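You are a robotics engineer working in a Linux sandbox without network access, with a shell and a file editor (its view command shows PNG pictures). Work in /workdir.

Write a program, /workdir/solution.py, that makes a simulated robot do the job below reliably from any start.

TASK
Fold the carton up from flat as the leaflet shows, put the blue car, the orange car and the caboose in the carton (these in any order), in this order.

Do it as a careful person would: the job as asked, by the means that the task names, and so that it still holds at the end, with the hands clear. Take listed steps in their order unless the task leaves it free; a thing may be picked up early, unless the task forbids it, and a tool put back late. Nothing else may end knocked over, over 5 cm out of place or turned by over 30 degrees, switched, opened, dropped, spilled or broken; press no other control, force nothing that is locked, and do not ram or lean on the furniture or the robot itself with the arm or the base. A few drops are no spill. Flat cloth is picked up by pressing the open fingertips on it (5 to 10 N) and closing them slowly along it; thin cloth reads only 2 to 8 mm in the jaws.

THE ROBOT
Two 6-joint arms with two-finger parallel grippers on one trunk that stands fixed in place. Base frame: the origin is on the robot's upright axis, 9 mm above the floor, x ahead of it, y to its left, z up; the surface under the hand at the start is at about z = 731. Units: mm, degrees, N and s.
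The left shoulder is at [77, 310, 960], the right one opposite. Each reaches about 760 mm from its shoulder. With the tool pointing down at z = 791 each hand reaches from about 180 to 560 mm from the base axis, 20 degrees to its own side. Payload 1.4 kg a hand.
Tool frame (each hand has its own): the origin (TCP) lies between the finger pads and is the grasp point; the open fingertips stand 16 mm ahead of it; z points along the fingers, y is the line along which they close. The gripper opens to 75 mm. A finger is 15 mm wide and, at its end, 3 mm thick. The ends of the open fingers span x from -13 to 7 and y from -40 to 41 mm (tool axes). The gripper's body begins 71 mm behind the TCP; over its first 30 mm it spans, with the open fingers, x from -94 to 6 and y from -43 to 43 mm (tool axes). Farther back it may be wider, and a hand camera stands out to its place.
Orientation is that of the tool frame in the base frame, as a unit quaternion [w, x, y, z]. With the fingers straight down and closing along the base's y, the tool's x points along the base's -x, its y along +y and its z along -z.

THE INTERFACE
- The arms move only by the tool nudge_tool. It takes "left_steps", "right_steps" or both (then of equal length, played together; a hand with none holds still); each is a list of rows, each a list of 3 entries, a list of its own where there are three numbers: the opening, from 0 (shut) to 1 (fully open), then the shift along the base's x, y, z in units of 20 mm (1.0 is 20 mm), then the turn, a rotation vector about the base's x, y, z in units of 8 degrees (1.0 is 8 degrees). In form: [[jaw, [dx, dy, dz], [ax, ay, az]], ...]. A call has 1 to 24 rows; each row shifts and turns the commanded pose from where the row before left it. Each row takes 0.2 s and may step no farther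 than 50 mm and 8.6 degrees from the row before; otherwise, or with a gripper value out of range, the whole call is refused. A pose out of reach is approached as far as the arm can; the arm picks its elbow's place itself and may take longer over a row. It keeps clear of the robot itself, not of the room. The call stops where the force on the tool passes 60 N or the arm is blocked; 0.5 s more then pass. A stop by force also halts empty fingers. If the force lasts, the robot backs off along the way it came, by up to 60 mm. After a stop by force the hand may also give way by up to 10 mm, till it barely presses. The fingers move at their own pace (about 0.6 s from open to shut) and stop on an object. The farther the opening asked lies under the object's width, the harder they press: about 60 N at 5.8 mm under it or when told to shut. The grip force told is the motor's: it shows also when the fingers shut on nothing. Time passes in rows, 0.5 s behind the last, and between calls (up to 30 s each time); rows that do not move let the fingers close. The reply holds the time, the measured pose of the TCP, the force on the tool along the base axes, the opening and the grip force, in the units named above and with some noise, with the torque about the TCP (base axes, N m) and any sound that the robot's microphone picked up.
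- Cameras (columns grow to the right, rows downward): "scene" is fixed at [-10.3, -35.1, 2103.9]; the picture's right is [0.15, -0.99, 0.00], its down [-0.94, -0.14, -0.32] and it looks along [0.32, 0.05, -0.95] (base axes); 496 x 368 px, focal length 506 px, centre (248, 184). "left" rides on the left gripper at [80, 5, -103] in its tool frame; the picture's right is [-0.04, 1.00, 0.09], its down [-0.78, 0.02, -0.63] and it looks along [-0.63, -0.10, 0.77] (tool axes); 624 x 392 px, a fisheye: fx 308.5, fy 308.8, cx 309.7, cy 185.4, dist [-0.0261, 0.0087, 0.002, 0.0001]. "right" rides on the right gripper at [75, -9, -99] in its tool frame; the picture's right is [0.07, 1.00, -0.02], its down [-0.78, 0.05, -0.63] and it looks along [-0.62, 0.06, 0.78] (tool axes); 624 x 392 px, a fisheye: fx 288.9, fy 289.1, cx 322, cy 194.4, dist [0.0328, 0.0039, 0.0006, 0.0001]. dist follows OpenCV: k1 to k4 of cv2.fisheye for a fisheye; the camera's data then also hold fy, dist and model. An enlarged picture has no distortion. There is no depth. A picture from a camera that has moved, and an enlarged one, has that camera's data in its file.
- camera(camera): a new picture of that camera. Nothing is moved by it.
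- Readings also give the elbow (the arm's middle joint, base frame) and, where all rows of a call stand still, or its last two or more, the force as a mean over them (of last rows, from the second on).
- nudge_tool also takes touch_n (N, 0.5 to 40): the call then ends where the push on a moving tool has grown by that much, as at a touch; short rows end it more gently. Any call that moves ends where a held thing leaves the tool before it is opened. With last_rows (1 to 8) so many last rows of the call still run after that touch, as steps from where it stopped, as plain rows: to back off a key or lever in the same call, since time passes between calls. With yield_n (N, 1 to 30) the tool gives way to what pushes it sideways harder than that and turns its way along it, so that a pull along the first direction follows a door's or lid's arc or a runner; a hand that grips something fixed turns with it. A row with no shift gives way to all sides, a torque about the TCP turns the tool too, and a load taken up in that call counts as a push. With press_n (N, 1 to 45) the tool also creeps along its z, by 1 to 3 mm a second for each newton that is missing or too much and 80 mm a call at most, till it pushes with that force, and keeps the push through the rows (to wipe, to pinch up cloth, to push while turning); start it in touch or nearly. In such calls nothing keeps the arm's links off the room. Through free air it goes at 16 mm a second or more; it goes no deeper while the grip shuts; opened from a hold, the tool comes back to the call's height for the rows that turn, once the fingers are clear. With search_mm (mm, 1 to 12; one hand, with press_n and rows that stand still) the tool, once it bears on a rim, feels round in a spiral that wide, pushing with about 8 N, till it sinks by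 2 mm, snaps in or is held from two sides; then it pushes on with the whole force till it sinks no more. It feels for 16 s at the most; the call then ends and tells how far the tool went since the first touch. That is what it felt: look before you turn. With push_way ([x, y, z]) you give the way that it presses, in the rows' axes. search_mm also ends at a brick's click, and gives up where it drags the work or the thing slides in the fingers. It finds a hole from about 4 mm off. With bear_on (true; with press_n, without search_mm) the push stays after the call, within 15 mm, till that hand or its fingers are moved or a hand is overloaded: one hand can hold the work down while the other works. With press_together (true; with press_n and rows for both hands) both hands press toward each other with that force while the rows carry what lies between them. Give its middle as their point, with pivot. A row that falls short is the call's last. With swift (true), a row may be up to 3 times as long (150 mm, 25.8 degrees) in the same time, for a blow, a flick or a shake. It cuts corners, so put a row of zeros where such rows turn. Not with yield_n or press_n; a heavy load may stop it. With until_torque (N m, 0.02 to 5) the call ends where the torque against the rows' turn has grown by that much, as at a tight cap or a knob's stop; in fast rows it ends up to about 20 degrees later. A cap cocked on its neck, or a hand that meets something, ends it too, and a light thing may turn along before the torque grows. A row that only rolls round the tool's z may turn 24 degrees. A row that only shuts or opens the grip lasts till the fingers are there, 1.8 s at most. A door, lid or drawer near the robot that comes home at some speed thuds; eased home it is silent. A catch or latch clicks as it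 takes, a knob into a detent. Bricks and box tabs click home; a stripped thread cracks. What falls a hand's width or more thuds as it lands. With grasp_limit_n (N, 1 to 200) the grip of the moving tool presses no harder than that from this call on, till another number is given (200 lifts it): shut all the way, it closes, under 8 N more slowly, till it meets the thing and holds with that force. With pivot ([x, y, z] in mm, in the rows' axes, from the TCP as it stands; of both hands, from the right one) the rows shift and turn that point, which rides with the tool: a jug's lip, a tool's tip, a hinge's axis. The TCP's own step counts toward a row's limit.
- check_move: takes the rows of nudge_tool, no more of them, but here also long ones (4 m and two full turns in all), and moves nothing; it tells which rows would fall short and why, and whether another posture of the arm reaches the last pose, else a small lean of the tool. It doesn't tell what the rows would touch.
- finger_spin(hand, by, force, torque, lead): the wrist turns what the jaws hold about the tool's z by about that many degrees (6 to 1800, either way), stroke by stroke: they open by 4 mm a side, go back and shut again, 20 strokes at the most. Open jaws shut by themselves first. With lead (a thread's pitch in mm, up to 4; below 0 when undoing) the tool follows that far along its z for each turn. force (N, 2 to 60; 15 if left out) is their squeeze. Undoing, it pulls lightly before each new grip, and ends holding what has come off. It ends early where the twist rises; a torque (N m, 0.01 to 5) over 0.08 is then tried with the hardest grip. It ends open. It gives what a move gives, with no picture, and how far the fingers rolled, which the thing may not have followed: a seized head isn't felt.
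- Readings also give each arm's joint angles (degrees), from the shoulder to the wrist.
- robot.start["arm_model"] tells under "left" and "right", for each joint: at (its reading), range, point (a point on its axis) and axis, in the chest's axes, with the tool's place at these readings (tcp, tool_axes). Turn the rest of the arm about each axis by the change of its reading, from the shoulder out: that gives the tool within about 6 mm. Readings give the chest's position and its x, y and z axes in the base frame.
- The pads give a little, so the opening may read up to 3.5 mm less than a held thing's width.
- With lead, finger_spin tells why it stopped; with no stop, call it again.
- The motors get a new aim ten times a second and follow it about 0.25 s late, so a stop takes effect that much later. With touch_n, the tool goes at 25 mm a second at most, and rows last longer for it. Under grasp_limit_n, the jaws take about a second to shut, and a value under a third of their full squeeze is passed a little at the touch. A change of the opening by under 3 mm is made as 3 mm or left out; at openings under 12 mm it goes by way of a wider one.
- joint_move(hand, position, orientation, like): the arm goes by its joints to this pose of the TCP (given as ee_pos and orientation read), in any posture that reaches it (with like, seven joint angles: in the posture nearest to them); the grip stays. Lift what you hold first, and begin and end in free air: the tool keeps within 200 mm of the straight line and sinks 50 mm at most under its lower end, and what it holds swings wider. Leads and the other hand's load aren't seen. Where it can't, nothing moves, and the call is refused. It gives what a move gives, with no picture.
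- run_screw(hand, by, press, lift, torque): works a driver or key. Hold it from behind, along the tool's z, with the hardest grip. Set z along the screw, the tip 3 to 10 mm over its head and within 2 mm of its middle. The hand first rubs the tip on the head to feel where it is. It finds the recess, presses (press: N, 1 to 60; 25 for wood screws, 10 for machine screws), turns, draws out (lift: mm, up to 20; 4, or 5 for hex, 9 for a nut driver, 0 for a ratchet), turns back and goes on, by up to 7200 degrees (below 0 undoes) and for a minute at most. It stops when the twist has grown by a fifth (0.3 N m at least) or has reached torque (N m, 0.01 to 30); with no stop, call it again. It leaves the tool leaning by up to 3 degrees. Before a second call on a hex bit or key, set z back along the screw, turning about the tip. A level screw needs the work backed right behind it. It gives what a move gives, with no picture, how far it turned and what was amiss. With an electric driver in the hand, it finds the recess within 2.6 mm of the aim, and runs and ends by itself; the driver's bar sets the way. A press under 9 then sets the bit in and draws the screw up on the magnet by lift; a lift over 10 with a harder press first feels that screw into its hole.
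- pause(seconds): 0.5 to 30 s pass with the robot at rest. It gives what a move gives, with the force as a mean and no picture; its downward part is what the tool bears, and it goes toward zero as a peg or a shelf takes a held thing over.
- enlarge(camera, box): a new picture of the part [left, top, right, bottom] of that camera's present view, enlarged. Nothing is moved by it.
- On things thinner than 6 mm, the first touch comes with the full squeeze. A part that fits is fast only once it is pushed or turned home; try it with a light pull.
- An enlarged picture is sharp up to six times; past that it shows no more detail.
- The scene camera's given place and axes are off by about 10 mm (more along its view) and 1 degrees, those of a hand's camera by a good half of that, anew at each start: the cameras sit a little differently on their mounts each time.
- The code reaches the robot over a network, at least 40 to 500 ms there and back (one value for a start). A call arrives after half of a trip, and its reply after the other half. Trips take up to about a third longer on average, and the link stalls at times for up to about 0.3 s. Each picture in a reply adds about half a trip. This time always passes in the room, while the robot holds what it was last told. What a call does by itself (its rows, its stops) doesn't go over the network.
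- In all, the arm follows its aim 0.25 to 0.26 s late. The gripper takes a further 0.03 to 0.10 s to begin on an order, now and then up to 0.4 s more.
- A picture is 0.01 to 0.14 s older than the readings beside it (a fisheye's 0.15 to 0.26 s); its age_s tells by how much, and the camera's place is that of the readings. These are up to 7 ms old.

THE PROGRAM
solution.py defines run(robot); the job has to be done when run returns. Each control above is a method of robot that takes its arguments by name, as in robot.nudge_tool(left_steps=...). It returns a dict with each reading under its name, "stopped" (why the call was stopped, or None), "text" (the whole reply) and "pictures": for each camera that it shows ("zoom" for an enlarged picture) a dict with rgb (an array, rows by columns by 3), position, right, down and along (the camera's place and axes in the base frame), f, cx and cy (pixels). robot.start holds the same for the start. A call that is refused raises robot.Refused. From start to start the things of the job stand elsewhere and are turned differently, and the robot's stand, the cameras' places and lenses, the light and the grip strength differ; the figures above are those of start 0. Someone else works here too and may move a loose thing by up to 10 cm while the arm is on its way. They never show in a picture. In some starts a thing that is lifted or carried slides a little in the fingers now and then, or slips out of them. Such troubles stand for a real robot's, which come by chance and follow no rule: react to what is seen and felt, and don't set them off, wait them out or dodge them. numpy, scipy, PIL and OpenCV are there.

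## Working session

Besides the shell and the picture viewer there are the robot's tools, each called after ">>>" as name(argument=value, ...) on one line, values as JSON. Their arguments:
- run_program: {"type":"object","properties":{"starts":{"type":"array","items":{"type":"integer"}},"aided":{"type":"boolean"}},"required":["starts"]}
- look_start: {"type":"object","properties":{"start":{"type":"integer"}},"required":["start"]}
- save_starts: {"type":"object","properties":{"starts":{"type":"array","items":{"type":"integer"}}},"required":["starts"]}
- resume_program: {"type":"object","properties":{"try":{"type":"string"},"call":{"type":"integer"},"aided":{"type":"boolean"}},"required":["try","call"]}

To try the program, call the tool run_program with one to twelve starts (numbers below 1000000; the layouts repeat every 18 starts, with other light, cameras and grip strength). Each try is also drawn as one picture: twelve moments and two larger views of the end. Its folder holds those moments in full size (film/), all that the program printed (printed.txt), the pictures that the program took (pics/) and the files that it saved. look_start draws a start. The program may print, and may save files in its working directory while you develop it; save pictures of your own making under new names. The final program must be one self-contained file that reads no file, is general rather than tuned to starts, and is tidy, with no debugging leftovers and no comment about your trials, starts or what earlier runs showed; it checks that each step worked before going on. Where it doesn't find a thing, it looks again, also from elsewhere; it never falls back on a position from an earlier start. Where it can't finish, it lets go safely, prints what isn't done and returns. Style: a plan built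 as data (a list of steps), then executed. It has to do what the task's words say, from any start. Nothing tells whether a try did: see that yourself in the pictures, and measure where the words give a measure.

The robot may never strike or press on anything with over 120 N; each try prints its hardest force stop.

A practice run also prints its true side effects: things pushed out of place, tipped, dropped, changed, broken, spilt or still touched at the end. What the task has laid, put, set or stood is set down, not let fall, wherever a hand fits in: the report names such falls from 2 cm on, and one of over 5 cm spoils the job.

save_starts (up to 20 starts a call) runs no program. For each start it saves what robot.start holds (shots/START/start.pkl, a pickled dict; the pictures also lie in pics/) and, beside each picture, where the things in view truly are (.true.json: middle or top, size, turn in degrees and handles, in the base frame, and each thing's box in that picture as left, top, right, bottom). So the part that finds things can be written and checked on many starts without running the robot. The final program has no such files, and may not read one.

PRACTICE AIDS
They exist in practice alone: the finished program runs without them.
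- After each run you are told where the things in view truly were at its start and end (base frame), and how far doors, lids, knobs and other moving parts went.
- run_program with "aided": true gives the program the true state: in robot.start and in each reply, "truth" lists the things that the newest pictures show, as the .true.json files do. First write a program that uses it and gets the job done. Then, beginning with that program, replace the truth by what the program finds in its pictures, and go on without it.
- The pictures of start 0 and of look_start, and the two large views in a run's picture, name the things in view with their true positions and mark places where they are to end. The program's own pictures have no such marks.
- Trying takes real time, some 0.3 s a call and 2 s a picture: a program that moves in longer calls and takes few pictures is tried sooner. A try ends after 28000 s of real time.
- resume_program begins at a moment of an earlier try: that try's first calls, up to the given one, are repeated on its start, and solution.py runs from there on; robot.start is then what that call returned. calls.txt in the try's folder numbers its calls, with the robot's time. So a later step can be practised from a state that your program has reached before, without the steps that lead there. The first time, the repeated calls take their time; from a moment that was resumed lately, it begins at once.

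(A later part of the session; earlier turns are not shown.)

```bash
cd /workdir && ls && wc -l src/*.py && ls runs | tail -20
```

```text
build.sh
dev
pics
runs
shots
solution.py
src
start0
tmp
tools
   113 src/10_geometry.py
   269 src/20_arm.py
   207 src/30_vision.py
   135 src/40_carton.py
   197 src/45_tracking.py
   146 src/47_cars.py
   203 src/50_space.py
   236 src/60_eyes.py
   590 src/70_folding.py
   170 src/75_packing.py
   122 src/80_job.py
  2388 total
089_start21
090_start21
091_start37
091_start39
091_start40
091_start50
091_start51
091_start53
092_start40
093_start8
094_start39
095_start39
096_start46
096_start48
097_start38
097_start42
097_start45
097_start47
097_start58
097_start68
```

```bash
cd /workdir && cat src/70_folding.py
```

```text
# ---------------------------------------------------------------- folding

HOLD_FORCE, WIPE_FORCE = 40.0, 48.0
CARD_GRIP = 30.0
FLAT, LIFTED = 7.0, 18.0
PINCH_SPAN = 68.0
# The opening, the inward tilt and the outer fingertip's height while the jaws close a side wall.
CLOSING = np.repeat([(35, 0, 23), (35, 6, 14), (31, 8, 15), (26, 8, 15), (20, 6, 16), (14, 3, 17), (7.5, 0, 19)], 3, 0)
EASY = 26.0


def pad(rotation, jaw, inner):
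    """The lowest point of the pad that lies towards (inner = 1) or away from (-1) the frame's +x."""
    return TIP + vec(-5.5 * np.tanh(8 * rotation[2, 0]), inner * np.sign(rotation[0, 1]) * jaw / 2, 0)


def across_crease(yaw, lean, tilt=0.0):
    """Jaws closing along the frame's x, leaning along the crease, the hand tilted inwards over it."""
    return turn(Y, tilt) @ turn(X, lean) @ downward(yaw)


def ray(angle):
    """Along a panel that has been folded this far, in the frame that faces it."""
    return vec(-cos(angle), 0, sin(angle))


def flap_edge(y, upright, roll):
    """The side flap's free edge, with the outer wall so far up and the inner wall so far rolled."""
    return (vec(-SIDE_HINGE, y, CARD / 2) + WALL_HEIGHT * ray(upright) + (INNER_HINGE - TOP_HINGE) * ray(upright + roll / 2)
            + (SIDE_EDGE - INNER_HINGE) * ray(upright + roll) - CARD / 2 * ray(upright + roll + 90))


def on_flap(frame, y, rotation, shape, jaw, inner, depth):
    """A fingertip pushing the side flap on, so far below the flap's edge."""
    heading, steepest = sum(shape), np.degrees(np.arctan2(-rotation[2, 2], rotation[0, 2]))
    push = np.interp(heading, (0, 40, 90, 160, 225, 245), (0.5, 1.5, 2.2, 3.2, 3.2, 0))
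    force = push * ray(np.interp(heading, (0, 90, 160, 225, 270), (90, 180, 230, 285, 360)))
    force -= np.interp(heading, (20, 60), (1.5, 0)) * ray(shape[0] + shape[1] / 2)
    at = pad(rotation, jaw + np.interp(heading, (90, 180), (10, 0)) * (inner > 0), inner)
    return way(frame, flap_edge(y, *shape) - depth * ray(max(heading, steepest)), rotation, jaw, at, force)


def on_wall(frame, y, rotation, angle, effort, last_jaw=34):
    """The outer pad carrying a wall round its crease; at first it lifts the edge by friction."""
    steepest = np.degrees(np.arctan2(-rotation[2, 2], rotation[0, 2]))
    jaw, depth = np.interp(angle, (30, 90), (FULL_JAW, last_jaw)), np.interp(angle, (35, 75), (11, 14))
    point = vec(-WALL_HINGE - CARD / 2 * sin(angle), y, CARD / 2) + WALL_HEIGHT * ray(angle) - depth * ray(max(angle, steepest))
    bend = np.interp(angle, (20, 45, 90, 150), (0, 3.5, 6.5, 9))
    force = bend * ray(angle + 90) - np.interp(angle, (20, 60), (5, 1)) * ray(angle)
    return way(frame, point, rotation, jaw, pad(rotation, jaw, -1), effort * force)


def splinted(frame, y, yaw, lean, upright, heading, jaw, push):
    """The jaws round the side flap down to just past its top crease, so that only this crease can bend."""
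    rotation = across_crease(yaw, lean, heading - 90)
    point = vec(-SIDE_HINGE, y, CARD / 2) + (WALL_HEIGHT - 5) * ray(upright)
    return way(frame, point, rotation, jaw, pad(rotation, 0, 1), push * ray(upright + 90))


def run_up(frame, first, gap, height=35):
    """Comes down outside an edge, so as to meet it from the side."""
    outside = shifted(first, -gap * frame[:3, 0])
    return [shifted(outside, height * Z - 8 * frame[:3, 0]), outside]


def astride(frame, y, yaw, lean, slant, jaw, height, behind=0.0, force=(0, 0, 0)):
    """The jaws round the top of a side wall, with the outer fingertip at this height and so far behind the wall."""
    rotation = across_crease(yaw, lean, slant)
    return way(frame, vec(-SIDE_HINGE - 0.5 - behind, y, height), rotation, jaw, pad(rotation, jaw, -1), force)


def over_the_ears(frame, y, yaw, lean, tilt, spare=0.0):
    """The inner fingertip holds the inner wall just above the ears; with no opening to spare, the other keeps the outer wall up."""
    height = np.interp(tilt, (-38, -22), (50, 54)) + spare * sin(tilt)
    return astride(frame, y, yaw, lean, tilt, 42 + spare, height, spare * cos(tilt), (3, 0, -3))


def ploughing(frame, y, rotation, angle, jaw, inner):
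    """A fingertip under the outer wall, which it has raised to this angle."""
    point = vec(-SIDE_HINGE, y, CARD / 2) + 52 * ray(angle) + 4.5 * ray(angle - 90)
    push = np.interp(angle, (18, 28, 38, 48, 58), (0, 4, 5, 5, 4))
    return way(frame, point, rotation, jaw, pad(rotation, jaw, inner), push * ray(angle + 90))


def mounting_flap(frame, y, yaw, lean, tilt):
    """The inner finger ploughs the outer wall upright and rides over its top onto the inner wall; the other comes down behind."""
    rotation = across_crease(yaw, lean, tilt / 2)
    ways = [ploughing(frame, y, rotation, angle, 14, 1) for angle in range(18, 59, 10)]
    outside = shifted(ways[0], -75 * frame[:3, 0] + 10 * Z)
    ways += [on_flap(frame, y, rotation, shape, jaw, 1, depth) for *shape, jaw, depth in (
        (68, 46, 14, 58), (80, 50, 14, 47), (90, 54, 40, 37), (90, 56, 75, 35))]
    return [shifted(outside, 45 * Z), outside, *ways, *[over_the_ears(frame, y, yaw, lean, tilt, spare) for spare in (33, 22, 11, 0)]]


def catching_flap(frame, y, yaw, lean, tilt, upright):
    """The open jaws come down round a flap that has sprung back curled, and the outer pad stands it up."""
    as_wall, ways = frame @ pose_of((WALL_HINGE - SIDE_HINGE) * X), []
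    for angle in [*np.linspace(max(18, upright - 5), 84, 7), 92, 100, 100, 100]:
        rotation = across_crease(yaw, lean, np.interp(angle, (50, 90), (tilt / 2, tilt)))
        ways.append(ploughing(frame, y, rotation, angle, FULL_JAW, -1) if angle < 41 else on_wall(as_wall, y, rotation, angle, 1, FULL_JAW))
    return run_up(frame, ways[0], np.interp(upright, (20, 46), (22, 9)), 60) + ways


def rolling_down(frame, y, yaw, lean, tilt):
    """The inner finger rolls the inner wall down into the carton, at first from near the top crease so that this one yields."""
    stages = [((tilt - 18) / 2, 30, 43, 0, (2, 0, -5)), (-14, 46, 33, 3, (1, 0, -3)), (-8, 39, 26, 4, (0, 0, -3))]
    return [over_the_ears(frame, y, yaw, lean, tilt)] * 2 + [astride(frame, y, yaw, lean, *stage) for stage in stages]


def closing_up(frame, y, yaw, lean):
    """The jaws close the doubled wall; rocking back on its top as they do so lifts the tabs over the floor."""
    return [astride(frame, y, yaw, lean, slant, jaw, height, 45 * sin(slant)) for jaw, slant, height in CLOSING]


def awkwardness(carton):
    """Grows as the carton lies farther from square in front of the robot."""
    return abs(carton[0, 3] - 395) / 8 + abs(carton[1, 3]) / 16 + abs(yaw_of(carton)) / 3


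class Moves:
    """Works out the ways in which the hands could bend each crease, best first."""

    def __init__(self, rig, space):
        self.rig, self.space = rig, space

    def stances(self, places, tilts):
        """Hands, places along a crease and turns of the tool to choose from."""
        return product(self.rig.hands, places, (90, -90), range(-40, 41, 10), tilts)

    def pinches(self, wall):
        """The open fingers stand astride a flat wall, from its edge to past its crease, and tilt."""
        space, options = self.space, []
        frame = space.carton @ facing(wall)
        for hand, y, yaw, lean, angle in self.stances(range(-90, 91, 30), (32, 36)):
            rotation = across_crease(yaw, lean, -2.5 if space.folds[wall] < FLAT else 0.5)
            pin, point = pad(rotation, FULL_JAW, 1), vec(PINCH_SPAN - WALL_EDGE, y, CARD)
            landed = way(frame, point, rotation, FULL_JAW, pin)
            tilted = way(frame, point, turn(Y, angle) @ rotation, FULL_JAW, pin, -HOLD_FORCE * Z)
            rim = BOARD_HALF[0] - abs(within(space.board, carry(frame, vec(-WALL_EDGE, y, 0)))[0])
            cost = abs(lean) / 2 + abs(y) / 15 + np.interp(rim, (-25, -8, 8, 18), (15, 60, 60, 0)) + 36 - angle
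            options.append(Option(cost, hand, [shifted(landed, 30 * Z), landed, tilted, shifted(tilted, 37 * Z)], angle))
        return [best(space.rank(options, space.standing(with_ears(wall))))]

    def wall_sweeps(self, wall):
        """A pad takes the lifted edge and sweeps the wall far past upright, since it springs back."""
        space, options = self.space, []
        frame = space.carton @ facing(wall)
        for hand, y, yaw, lean, tilt in self.stances((-90, -60, -30, 0, 30, 60, 90), (-20, -10, -3)):
            start = max(14, 20 + tilt, space.folds[wall] - 12)
            stages = [(angle, 1) for angle in np.r_[start, np.linspace(start, 152, 13), 152]] + [(125, 0), (95, 0), (60, 0)]
            ways = [on_wall(frame, y, across_crease(yaw, lean, np.interp(angle, (40, 90), (tilt, tilt / 2))), angle, effort)
                    for angle, effort in stages]
            ways = run_up(frame, ways[0], 12) + ways + [shifted(ways[-1], 35 * Z)]
            options.append(Option(abs(lean) / 2 + (tilt + 20) / 2 + abs(y) / 20, hand, ways))
        moving = [rim_points(with_ears(wall), {**space.folds, wall: angle}) for angle in range(105, 151, 15)]
        return self.with_pin(space.rank(options, space.standing(with_ears(wall))), moving)

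    def wall_raisings(self, wall):
        sweep = self.wall_sweeps(wall)
        return sweep if self.space.folds[wall] >= LIFTED else [max(*self.pinches(wall), sweep[0], key=cost_of)]

    def ear_sweeps(self, ear, farthest=158):
        """The shut fingers sweep an ear in and on, so that it springs back to nearly square."""
        space, wall, options = self.space, Panel("wall", ear.x, 0), []
        start, leaning, touch = space.folds[ear], min(space.folds[wall], 70), vec(ear.x * 118, ear.y * 153, CARD / 2)
        angles = np.r_[max(start - 25, -3), np.linspace(start, farthest, 11), 115, 80, 50]
        stages = [{ear: angle, wall: np.interp(angle, (100, farthest), (leaning, 54))} for angle in angles]
        plates = [space.carton @ panel_pose(ear, folds) for folds in stages]
        pushes = [0] + [crease_torque(angle, start, 56) / 46 + 0.5 for angle in angles[1:-3]] + [0] * 3
        ridges = np.vstack([along(tip, root, 2) for tip, root in FINGER_RIDGES])
        ridges = np.vstack([ridges, ridges * (1, -1, 1)]) - TIP
        for yaw, ahead, left in product(range(-120, 121, 30), (-20, -10, 0, 12, 24, 36), (-24, -12, 0, 12, 24)):
            rotation = space.carton[:3, :3] @ downward(yaw, ahead, left)
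            ways, overhang = [], []
            for plate, push in zip(plates, pushes):
                local = plate[:3, :3].T @ rotation
                finger = ridges @ local.T
                lead = finger[finger[:, 0] * ear.x < 20, 2].max()
                ways.append(way(plate, touch - (lead + CARD / 2) * Z, local, 0, force=push * Z))
                overhang.append(lead)
            ways[0] = shifted(ways[0], 18 * cos(angles[0]) * ear.x * space.carton[:3, 0])
            lifts = [max(0, 9 - within(space.carton, carry(w.pose, TIP))[2]) for w in ways]
            ways = [w._replace(pose=shifted(w, lift * Z).pose) for w, lift in zip(ways, lifts)]
            ways = [shifted(ways[0], 45 * Z), *ways, shifted(ways[-1], 35 * Z)]
            cost = np.hypot(ahead, left) / 3 + max(overhang[4:]) / 2 + overhang[-4]
            options += [Option(cost, hand, ways) for hand in self.rig.hands]
        moving = [rim_points([ear], folds) for folds in stages[-8:-3:2]]
        return self.with_pin(space.rank(options, space.standing([ear]), enough=8), moving)

    def side_sweeps(self, outer):
        """A pad takes the side flap's lifted edge and raises the flap as a whole.

        The jaws then break the top crease, which would otherwise stay stiff and keep the tabs
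        out of their slots, and stand the outer wall upright.
        """
        space, flap, options = self.space, side_flap(outer), []
        frame = space.carton @ facing(outer)
        for hand, y, yaw, lean, tilt in self.stances((-10, 0, 10), (-30, -20)):
            rotation = across_crease(yaw, lean, tilt)
            ways = [on_flap(frame, y, rotation, shape, jaw, -1, depth) for *shape, jaw, depth in (
                *[(7, 4, 75, 15)] * 2, (14, 12, 75, 15), (22, 20, 75, 15), (30, 28, 70, 15), (42, 28, 60, 15),
                (55, 24, 48, 16), (70, 24, 40, 19), *[(90, 24, 40, 22)] * 2)]
            around = splinted(frame, y, yaw, lean, 58, 90 + tilt, 70, 0)
            ways += [shifted(around, -42 * around.pose[:3, 2]), around]
            ways += [splinted(frame, y, yaw, lean, *stage) for stage in (
                (70, 70, 40, 1), *[(70, 70, 0, 0)] * 5, (58, 80, 0, -4), (45, 90, 0, -7), (30, 100, 0, -7),
                *[(15, 106, 0, -8)] * 2, (45, 100, 0, 0), (75, 98, 0, 3), (91, 96, 0, 4),
                (70, 85, 0, 1), (48, 78, 0, 0), (48, 78, 30, 0))]
            ways = run_up(frame, ways[0], 16) + ways + [shifted(ways[-1], -80 * ways[-1].pose[:3, 2])]
            options.append(Option(abs(lean) + (tilt + 30) + abs(y) / 6, hand, ways))
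        moving = [rim_points(flap, dict(zip(flap, (92, 5))))]
        return self.team(space.rank(options, space.standing(whole_side(outer))), partial(self.clamps, walls=WALLS, moving=moving))

    def rolls(self, inner):
        """One finger rolls the inner wall over and down, and the other backs the outer wall.

        The ear of a wall that leans out would prop the inner wall up, so the other hand holds
        one wall upright till the inner wall lies over its ear, and then the other wall.
        """
        space, flap, options = self.space, side_flap(inner), []
        frame, (upright, curl) = space.carton @ facing(inner), map(space.folds.get, flap)
        for hand, *stance in self.stances((-25, 0, 25), (-38, -30, -22)):
            over = catching_flap(frame, *stance, upright) if curl > CURLED else mounting_flap(frame, *stance)
            y, _, lean, tilt = stance
            cost = abs(lean) / 2 + tilt + 38 + abs(y) / 5 + 4 * (curl > CURLED) * max(0, 98 - curl + tilt)
            options.append(Option(cost, hand, over + rolling_down(frame, *stance) + closing_up(frame, *stance[:3]), len(over)))
        moving = [rim_points(flap, dict(zip(flap, (95, roll)))) for roll in range(40, 160, 20)]
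        ranked = space.rank(options, space.standing(whole_side(inner)), enough=8)
        leaning = [wall for wall in WALLS if space.folds[wall] < 80]
        if leaning and curl < CURLED:
            return self.team(ranked, *[partial(self.clamps, walls=[wall], moving=moving) for wall in WALLS])
        if leaning or upright < 20:
            return self.team(ranked, partial(self.clamps, walls=leaning or WALLS, moving=moving))
        return self.with_pin(ranked, moving)

    def straddles(self, inner):
        """The fingers come astride a side wall that is rolled in, but whose tabs haven't found their slots."""
        frame, options = self.space.carton @ facing(inner), []
        for hand, y, yaw, lean, _ in self.stances((-25, 0, 25), [0]):
            ways = closing_up(frame, y, yaw, lean)
            options.append(Option(abs(lean) / 2 + abs(y) / 5, hand, [shifted(ways[0], 65 * Z), *ways]))
< truncated lines 242-303 >
...24, 25, 6)):
            pose = level_pose(*carry(space.board, vec(x, y, 0))[:2], space.carton[2, 3], yaw)
            on_board = np.abs(within(space.board, carry(pose, corners))[:, 0]).max() < BOARD_HALF[0]
            if on_board and within(space.board, carry(pose, rim))[:, 0].max() < 180 and room(pose) > least:
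                if min(map(room, poses_between(space.carton, pose, 7))) > least:
                    options.append(Option(awkwardness(pose) + (60 - room(pose)) / 8, None, None, pose))
        return sorted(options, key=cost_of)

    def effort(self, plan, panel):
        try:
            return plan(panel)[0].cost
        except NoRoom:
            return np.inf

    def better_place(self, plan, panel, effort):
        """The haul to a place where the panel is clearly easier to fold, or None."""
        space, here, hauls = self.space, self.space.carton, []
        walls = [wall for wall in WALLS if space.folds[wall] > 45]
        grips = sorted((grip for hand in self.rig.hands for grip in self.clamps(hand, walls)), key=cost_of)[:80]
        places = self.places() if grips else []
        for _ in range(16):
            if not places or (hauls and best(hauls).cost < EASY - 8):
                break
            place = places[0].choice
            places = [other for other in places if norm(change_between(place, other.choice) * (1, 1, 0, 0, 0, 3)) > 30]
            try:
                haul = self.haul(place, grips)
            except NoRoom:
                continue
            space.move_carton(place)
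            hauls.append(haul._replace(cost=self.effort(plan, panel) + awkwardness(place) - awkwardness(here)))
            space.move_carton(here)
        return best(hauls) if hauls and best(hauls).cost < effort - 8 else None

    def with_pin(self, options, moving):
        return self.team(options, partial(self.pins, moving=moving))

    def team(self, options, *kinds):
        """The best of the options that leaves the other hand room for a hold of each kind, and those holds."""
        holds, teams = {}, []
        for work in options[:60]:
            if teams and work.cost > best(teams).cost - 5 * len(kinds):
                break
            if work.hand not in holds:
                holds[work.hand] = [kind(self.rig.other(work.hand)) for kind in kinds]
            chosen = [partner(work, own) for own in holds[work.hand]]
            if all(chosen):
                teams.append(Option(work.cost + sum(map(cost_of, chosen)), None, None, (work, *chosen)))
        return best(teams).choice


def partner(work, holds):
    """The hold that best keeps out of the working arm's way and keeps the carton from spinning."""
    if not holds:
        return None
    places, forces = np.array([(w.pose[:3, 3], w.wrench[:3]) for w in work.ways]).swapaxes(0, 1)
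    levers = places - np.array([hold.ways[-1].pose[None, :3, 3] for hold in holds])
    costs = np.abs(np.cross(levers, forces)[..., 2]).max(1) / 50 + list(map(cost_of, holds))
    balls, fitting = swept(work.hand, work.ways[::2]), []
    for batch in np.array_split(np.argsort(costs), len(holds) // 30 + 1):
        if fitting and best(fitting).cost < costs[batch[0]]:
            break
        held = swept(holds[0].hand, [holds[k].ways[end] for k in batch for end in (0, -1)])
        gaps = ball_gaps(held, balls).reshape(len(batch), -1).min(1)
        fitting += [holds[k]._replace(cost=costs[k] + max(0, 12 - gap)) for k, gap in zip(batch, gaps) if gap > 0]
    return min(fitting, key=cost_of, default=None)


class Folder:
    """Bends the carton's creases."""

    def __init__(self, rig, space, mover, eyes):
        self.rig, self.space, self.mover, self.eyes = rig, space, mover, eyes
        self.moves = Moves(rig, space)
        self.clicked, self.deeds = set(), {inner: [] for inner in INNERS}

    def arrive(self, option, held=False, later=()):
        """Goes to an option's first waypoint, and moves the option to where that hand then sees the carton."""
        hand = option.hand
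        self.mover.travel(hand, [*option.ways, *later], other_stays=held)
        correction = self.eyes.apparent_carton(hand, held) @ np.linalg.inv(self.space.carton)
        ways = [w._replace(pose=correction @ w.pose) for w in option.ways]
        self.rig.settle(hand, ways[0])
        return option._replace(ways=ways)

    def bear_down(self, hand, force, at=TIP):
        """Presses from where the fingers have come to rest, till they sink no further; gives that place of rest."""
        for _ in range(5):
            rest, height = hand.here, hand.reading[2, 3]
            self.rig.move(hand, pushing(rest, at, -force * Z), step=8)
            if height - hand.reading[2, 3] < 0.4 * (height - hand.command[2, 3]):
                break
        return rest

    def prise(self, wall):
        """One fingertip pins the floor while the other squeezes the wall's edge, and the hand tilts."""
        rig, flat = self.rig, self.space.folds[wall] < FLAT
        _, hand, (_, landed, tilted, clear), angle = self.arrive(*self.moves.pinches(wall))
        frame, shut = self.space.carton @ facing(wall), PINCH_SPAN - 21

        def pressing(waypoint, hook_force, shove):
            rotation = frame[:3, :3].T @ waypoint.pose[:3, :3]
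            pinned = pushing(waypoint._replace(jaw=shut), pad(rotation, PINCH_SPAN, 1), shove * frame[:3, 0] - HOLD_FORCE * Z)
            return pushing(pinned, pad(rotation, PINCH_SPAN, -1), hook_force * Z)

        rig.move(hand, landed, step=6)
        bearing = TIP if flat else pad(frame[:3, :3].T @ landed.pose[:3, :3], FULL_JAW, 1)
        self.bear_down(hand, 22, bearing)
        astride = shifted(hand.here, 3 * frame[:3, 0])
        closing = [pressing(astride, hook_force * flat, 4) for hook_force in (-5, -5, -4, -3, -2, -2)]
        rig.move(hand, closing[0]._replace(jaw=FULL_JAW), *closing[1:], grasp_limit_n=10)
        DBG('close', hand, frame, -1)
        rotation = frame[:3, :3].T @ hand.pose[:3, :3]
        pin = pad(rotation, hand.width + 3, 1)
        pivot = within(frame, carry(hand.pose, pin))
        rig.move(hand, *[pressing(way(frame, pivot, turn(Y, tilt) @ rotation, shut, pin), 3, 10 * sin(tilt))
                         for tilt in np.r_[1, np.linspace(3, angle, 7)]])
        DBG('tilt', hand, frame, -1)
        if shut + 2 < hand.width < FULL_JAW - 3:
            self.space.folds[wall] = sprung_back(self.space.folds[wall] + angle - 2)
        free = shifted(tilted, 7 * Z)
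        rig.move(hand, free._replace(jaw=shut), free, free, clear, grasp_limit_n=10)
        DBG('rel', hand, frame, -1)

    def take_hold(self, hold):
        """Lands the holding hand and presses; gives the hold as it was taken."""
        hand, force = hold.hand, -hold.ways[-1].wrench[2]
        self.rig.move(hand, *hold.ways[1:-1], pushing(hold.ways[-2], TIP, -10 * Z), step=10, grasp_limit_n=CARD_GRIP)
        rest = self.bear_down(hand, force)
        DBG('hold', hand, self.space.carton, 0, hold.ways[-1])
        if hold.choice:
            self.space.folds[hold.choice] = UPRIGHT
        return hold._replace(ways=hold.ways[:-1] + [rest, pushing(rest, TIP, -force * Z)])

    def let_go(self, hold):
        loose = shifted(hold.ways[-3], 8 * Z)
        self.rig.move(hold.hand, hold.ways[-2], loose, loose._replace(jaw=hold.ways[0].jaw), hold.ways[0], step=20)

    def against(self, hold, worker, ways, squeeze=CARD_GRIP):
        """Plays the worker's waypoints while the holder pushes the other way."""
        counter = [pushing(hold.ways[-1], TIP, -0.7 * w.wrench[:3] * (1, 1, 0)) for w in ways]
        for a, b in SPLIT(ways):
            self.rig.play({worker: ways[a:b], hold.hand: counter[a:b]}, step=9, grasp_limit_n=squeeze)
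            DBG('w%d' % b, worker, self.space.carton, 0, ways[b - 1])

    def take_places(self, work, hold):
        """One hand takes its hold, and the other comes to the start of its work."""
        hold = self.take_hold(self.arrive(hold))
        return self.arrive(work, held=True), hold

    def sweep(self, work, hold):
        work, hold = self.take_places(work, hold)
        self.against(hold, work.hand, work.ways)
        self.let_go(hold)

    def shift_carton(self, haul):
        """Takes the carton by a wall and slides it to another place on the board."""
        rig, hand = self.rig, haul.hand
        grip = self.arrive(haul.choice, later=haul.ways)
        rig.move(hand, *grip.ways[1:-2], *[grip.ways[-3]._replace(jaw=0)] * 4, step=10, grasp_limit_n=CARD_GRIP)
        DBG('grip', hand, self.space.carton, 0, grip.ways[-3])
        *path, free, clear = haul.ways
        rig.move(hand, *path, *[shifted(path[-1], -5 * Z)] * 2, step=10, swing=3)
        self.space.move_carton(path[-1].pose @ np.linalg.inv(path[0].pose) @ self.space.carton)
        DBG('haul', hand, self.space.carton, 0, path[-1])
        rig.move(hand, *[shifted(free, 20 * grip.choice.x * self.space.carton[:3, 0])] * 3, clear, step=20)

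    def raise_wall(self, wall):
        if self.space.folds[wall] < LIFTED:
            return self.prise(wall)
        self.sweep(*self.moves.wall_sweeps(wall))
        self.space.folds.update(zip(with_ears(wall), (sprung_back(145), -5, -5)))

    def tuck_ear(self, ear):
        self.sweep(*self.moves.ear_sweeps(ear))
        self.space.folds.update({ear: sprung_back(158), Panel("wall", ear.x, 0): 62})

    def get_under(self, outer, work, hold):
        """If the side wall lies flat, the holding hand tips the carton up till the other's fingertip is under it."""
        rig, gripped, flat = self.rig, hold.ways[-3]._replace(jaw=0), self.space.folds[outer] < 20
        if flat:
            rig.move(hold.hand, *[gripped] * 4, shifted(gripped, 42 * Z), step=10, grasp_limit_n=CARD_GRIP)
        DBG('hoist', hold.hand, self.space.carton, 0)
        rig.move(work.hand, *work.ways[1:3], step=9)
        DBG('under', work.hand, self.space.carton, 0, work.ways[2])
        if flat:
            rig.move(hold.hand, gripped, hold.ways[-1], step=10)
        DBG('down', hold.hand, self.space.carton, 0)

    def raise_side(self, outer):
        work, hold = self.take_places(*self.moves.side_sweeps(outer))
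        self.get_under(outer, work, hold)
        self.against(hold, work.hand, work.ways[3:])
        self.let_go(hold)
        self.space.folds.update(zip(side_flap(outer), (sprung_back(105), 25)))

    def roll_side(self, inner):
        work, hold, *further = self.moves.rolls(inner)
        work, hold = self.take_places(work, hold)
        self.get_under(side_flap(inner)[0], work, hold)
        self.against(hold, work.hand, work.ways[3:work.choice])
        self.space.folds.update(zip(whole_side(inner), (90, max(62, self.space.folds[inner]), 90, 90)))
        for second in further:
            self.let_go(hold)
            hold = self.take_hold(self.arrive(second, held=True))
        *over, down, farther, farthest = work.ways[work.choice:-len(CLOSING)]
        self.against(hold, work.hand, over)
        if work.hand.squeeze > 14 and work.hand.width > 52:
            raise Trouble("the inner wall doesn't tip over")
        self.against(hold, work.hand, [down, farther, farthest])
        if work.hand.pose[2, 3] > work.hand.goal.pose[2, 3] + 14:
            raise Trouble("something props the inner wall up")
        self.seat_tabs(work, hold)

    def reseat_tabs(self, inner):
        self.seat_tabs(*self.take_places(*self.moves.straddles(inner)))

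    def wipe_down(self, hand):
        """Pushes the shut jaws down a wall; rocking them in its plane, where there is room, keeps the pads from sticking."""
        start, rest, other = hand.goal, self.bear_down(hand, WIPE_FORCE), self.rig.other(hand)
        DBG('seat', hand, self.space.carton, 0)

        def rocked(angle):
            return pushing(rest._replace(pose=rest.pose @ pose_of(np.zeros(3), turn(Y, angle))), TIP, -WIPE_FORCE * Z)

        def room(waypoint):
            return min(self.space.margins(hand, [waypoint]).min(), gap_between(swept(hand, [waypoint]), swept(other, [other.goal])))

        self.rig.move(hand, *[max(rocked(-8), rocked(8), key=room), rocked(0)] * 2, swing=2.5)
        DBG('rock', hand, self.space.carton, 0)
        self.rig.move(hand, *[shifted(start, min(0, hand.pose[2, 3] + 8 - start.pose[2, 3]) * Z)] * 3, step=15)

    def seat_tabs(self, work, hold):
        """Closes the doubled wall and wipes the inner wall down, in a grip so light that it slides, then in a firmer one."""
        rig, hand, closing, clicks = self.rig, work.hand, work.ways[-len(CLOSING):], self.rig.clicks
        for first in (0, 12, 9, 12, 6):
            self.against(hold, hand, closing[first:] + closing[-3:], squeeze=50)
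            if hand.width < 11 and hand.squeeze < 18:
                break
        if hand.width > 13:
            raise Trouble("the side wall doesn't close")
        self.wipe_down(hand)
        for squeeze in (24, 36):
            if rig.clicks == clicks and hand.squeeze < squeeze - 5:
                self.against(hold, hand, closing[12:] + [closing[-1]._replace(jaw=0)] * 6, squeeze)
                self.wipe_down(hand)
        loose = hand.goal._replace(jaw=22)
        rig.move(hand, loose, loose, shifted(loose, 75 * Z), step=15)
        DBG('off', hand, self.space.carton, 0)
        self.let_go(hold)

    def press_home(self, inner):
        _, hand, (above, on_top, _), _ = self.arrive(*self.moves.presses(inner))
        self.rig.move(hand, on_top, pushing(on_top, TIP, -10 * Z), step=6)
        DBG('land', hand, self.space.carton, 0)
        self.bear_down(hand, HOLD_FORCE)
        DBG('top', hand, self.space.carton, 0)
        self.rig.move(hand, on_top, above, step=12)

    def next_locking(self, inner):
        """What a side wall needs next to get locked: the moves for it, and the deed."""
        if not is_rolled(inner, self.space.folds):
            return self.moves.rolls, self.roll_side
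        if self.deeds[inner][-1:] == [self.press_home]:
            return self.moves.straddles, self.reseat_tabs
        return self.moves.presses, self.press_home

    def lockings(self, inner):
        return self.next_locking(inner)[0](inner)

    def lock_side(self, inner):
        deed, clicks = self.next_locking(inner)[1], self.rig.clicks
        if deed == self.roll_side:
            self.clicked.discard(inner)
            self.deeds[inner].clear()
        try:
            deed(inner)
        finally:
            self.clicked |= {inner} if self.rig.clicks > clicks else set()
        self.deeds[inner].append(deed)
        self.space.folds.update(zip(side_flap(inner), (90, 180)))

    def lockedness(self, inner):
        """1 for a side that is rolled in and pressed home, and has clicked or stays shut after all that can be done."""
        presses = self.deeds[inner].count(self.press_home)
        return is_rolled(inner, self.space.folds) * (2 + min(presses, 1) + (inner in self.clicked or presses > 2)) / 4
```

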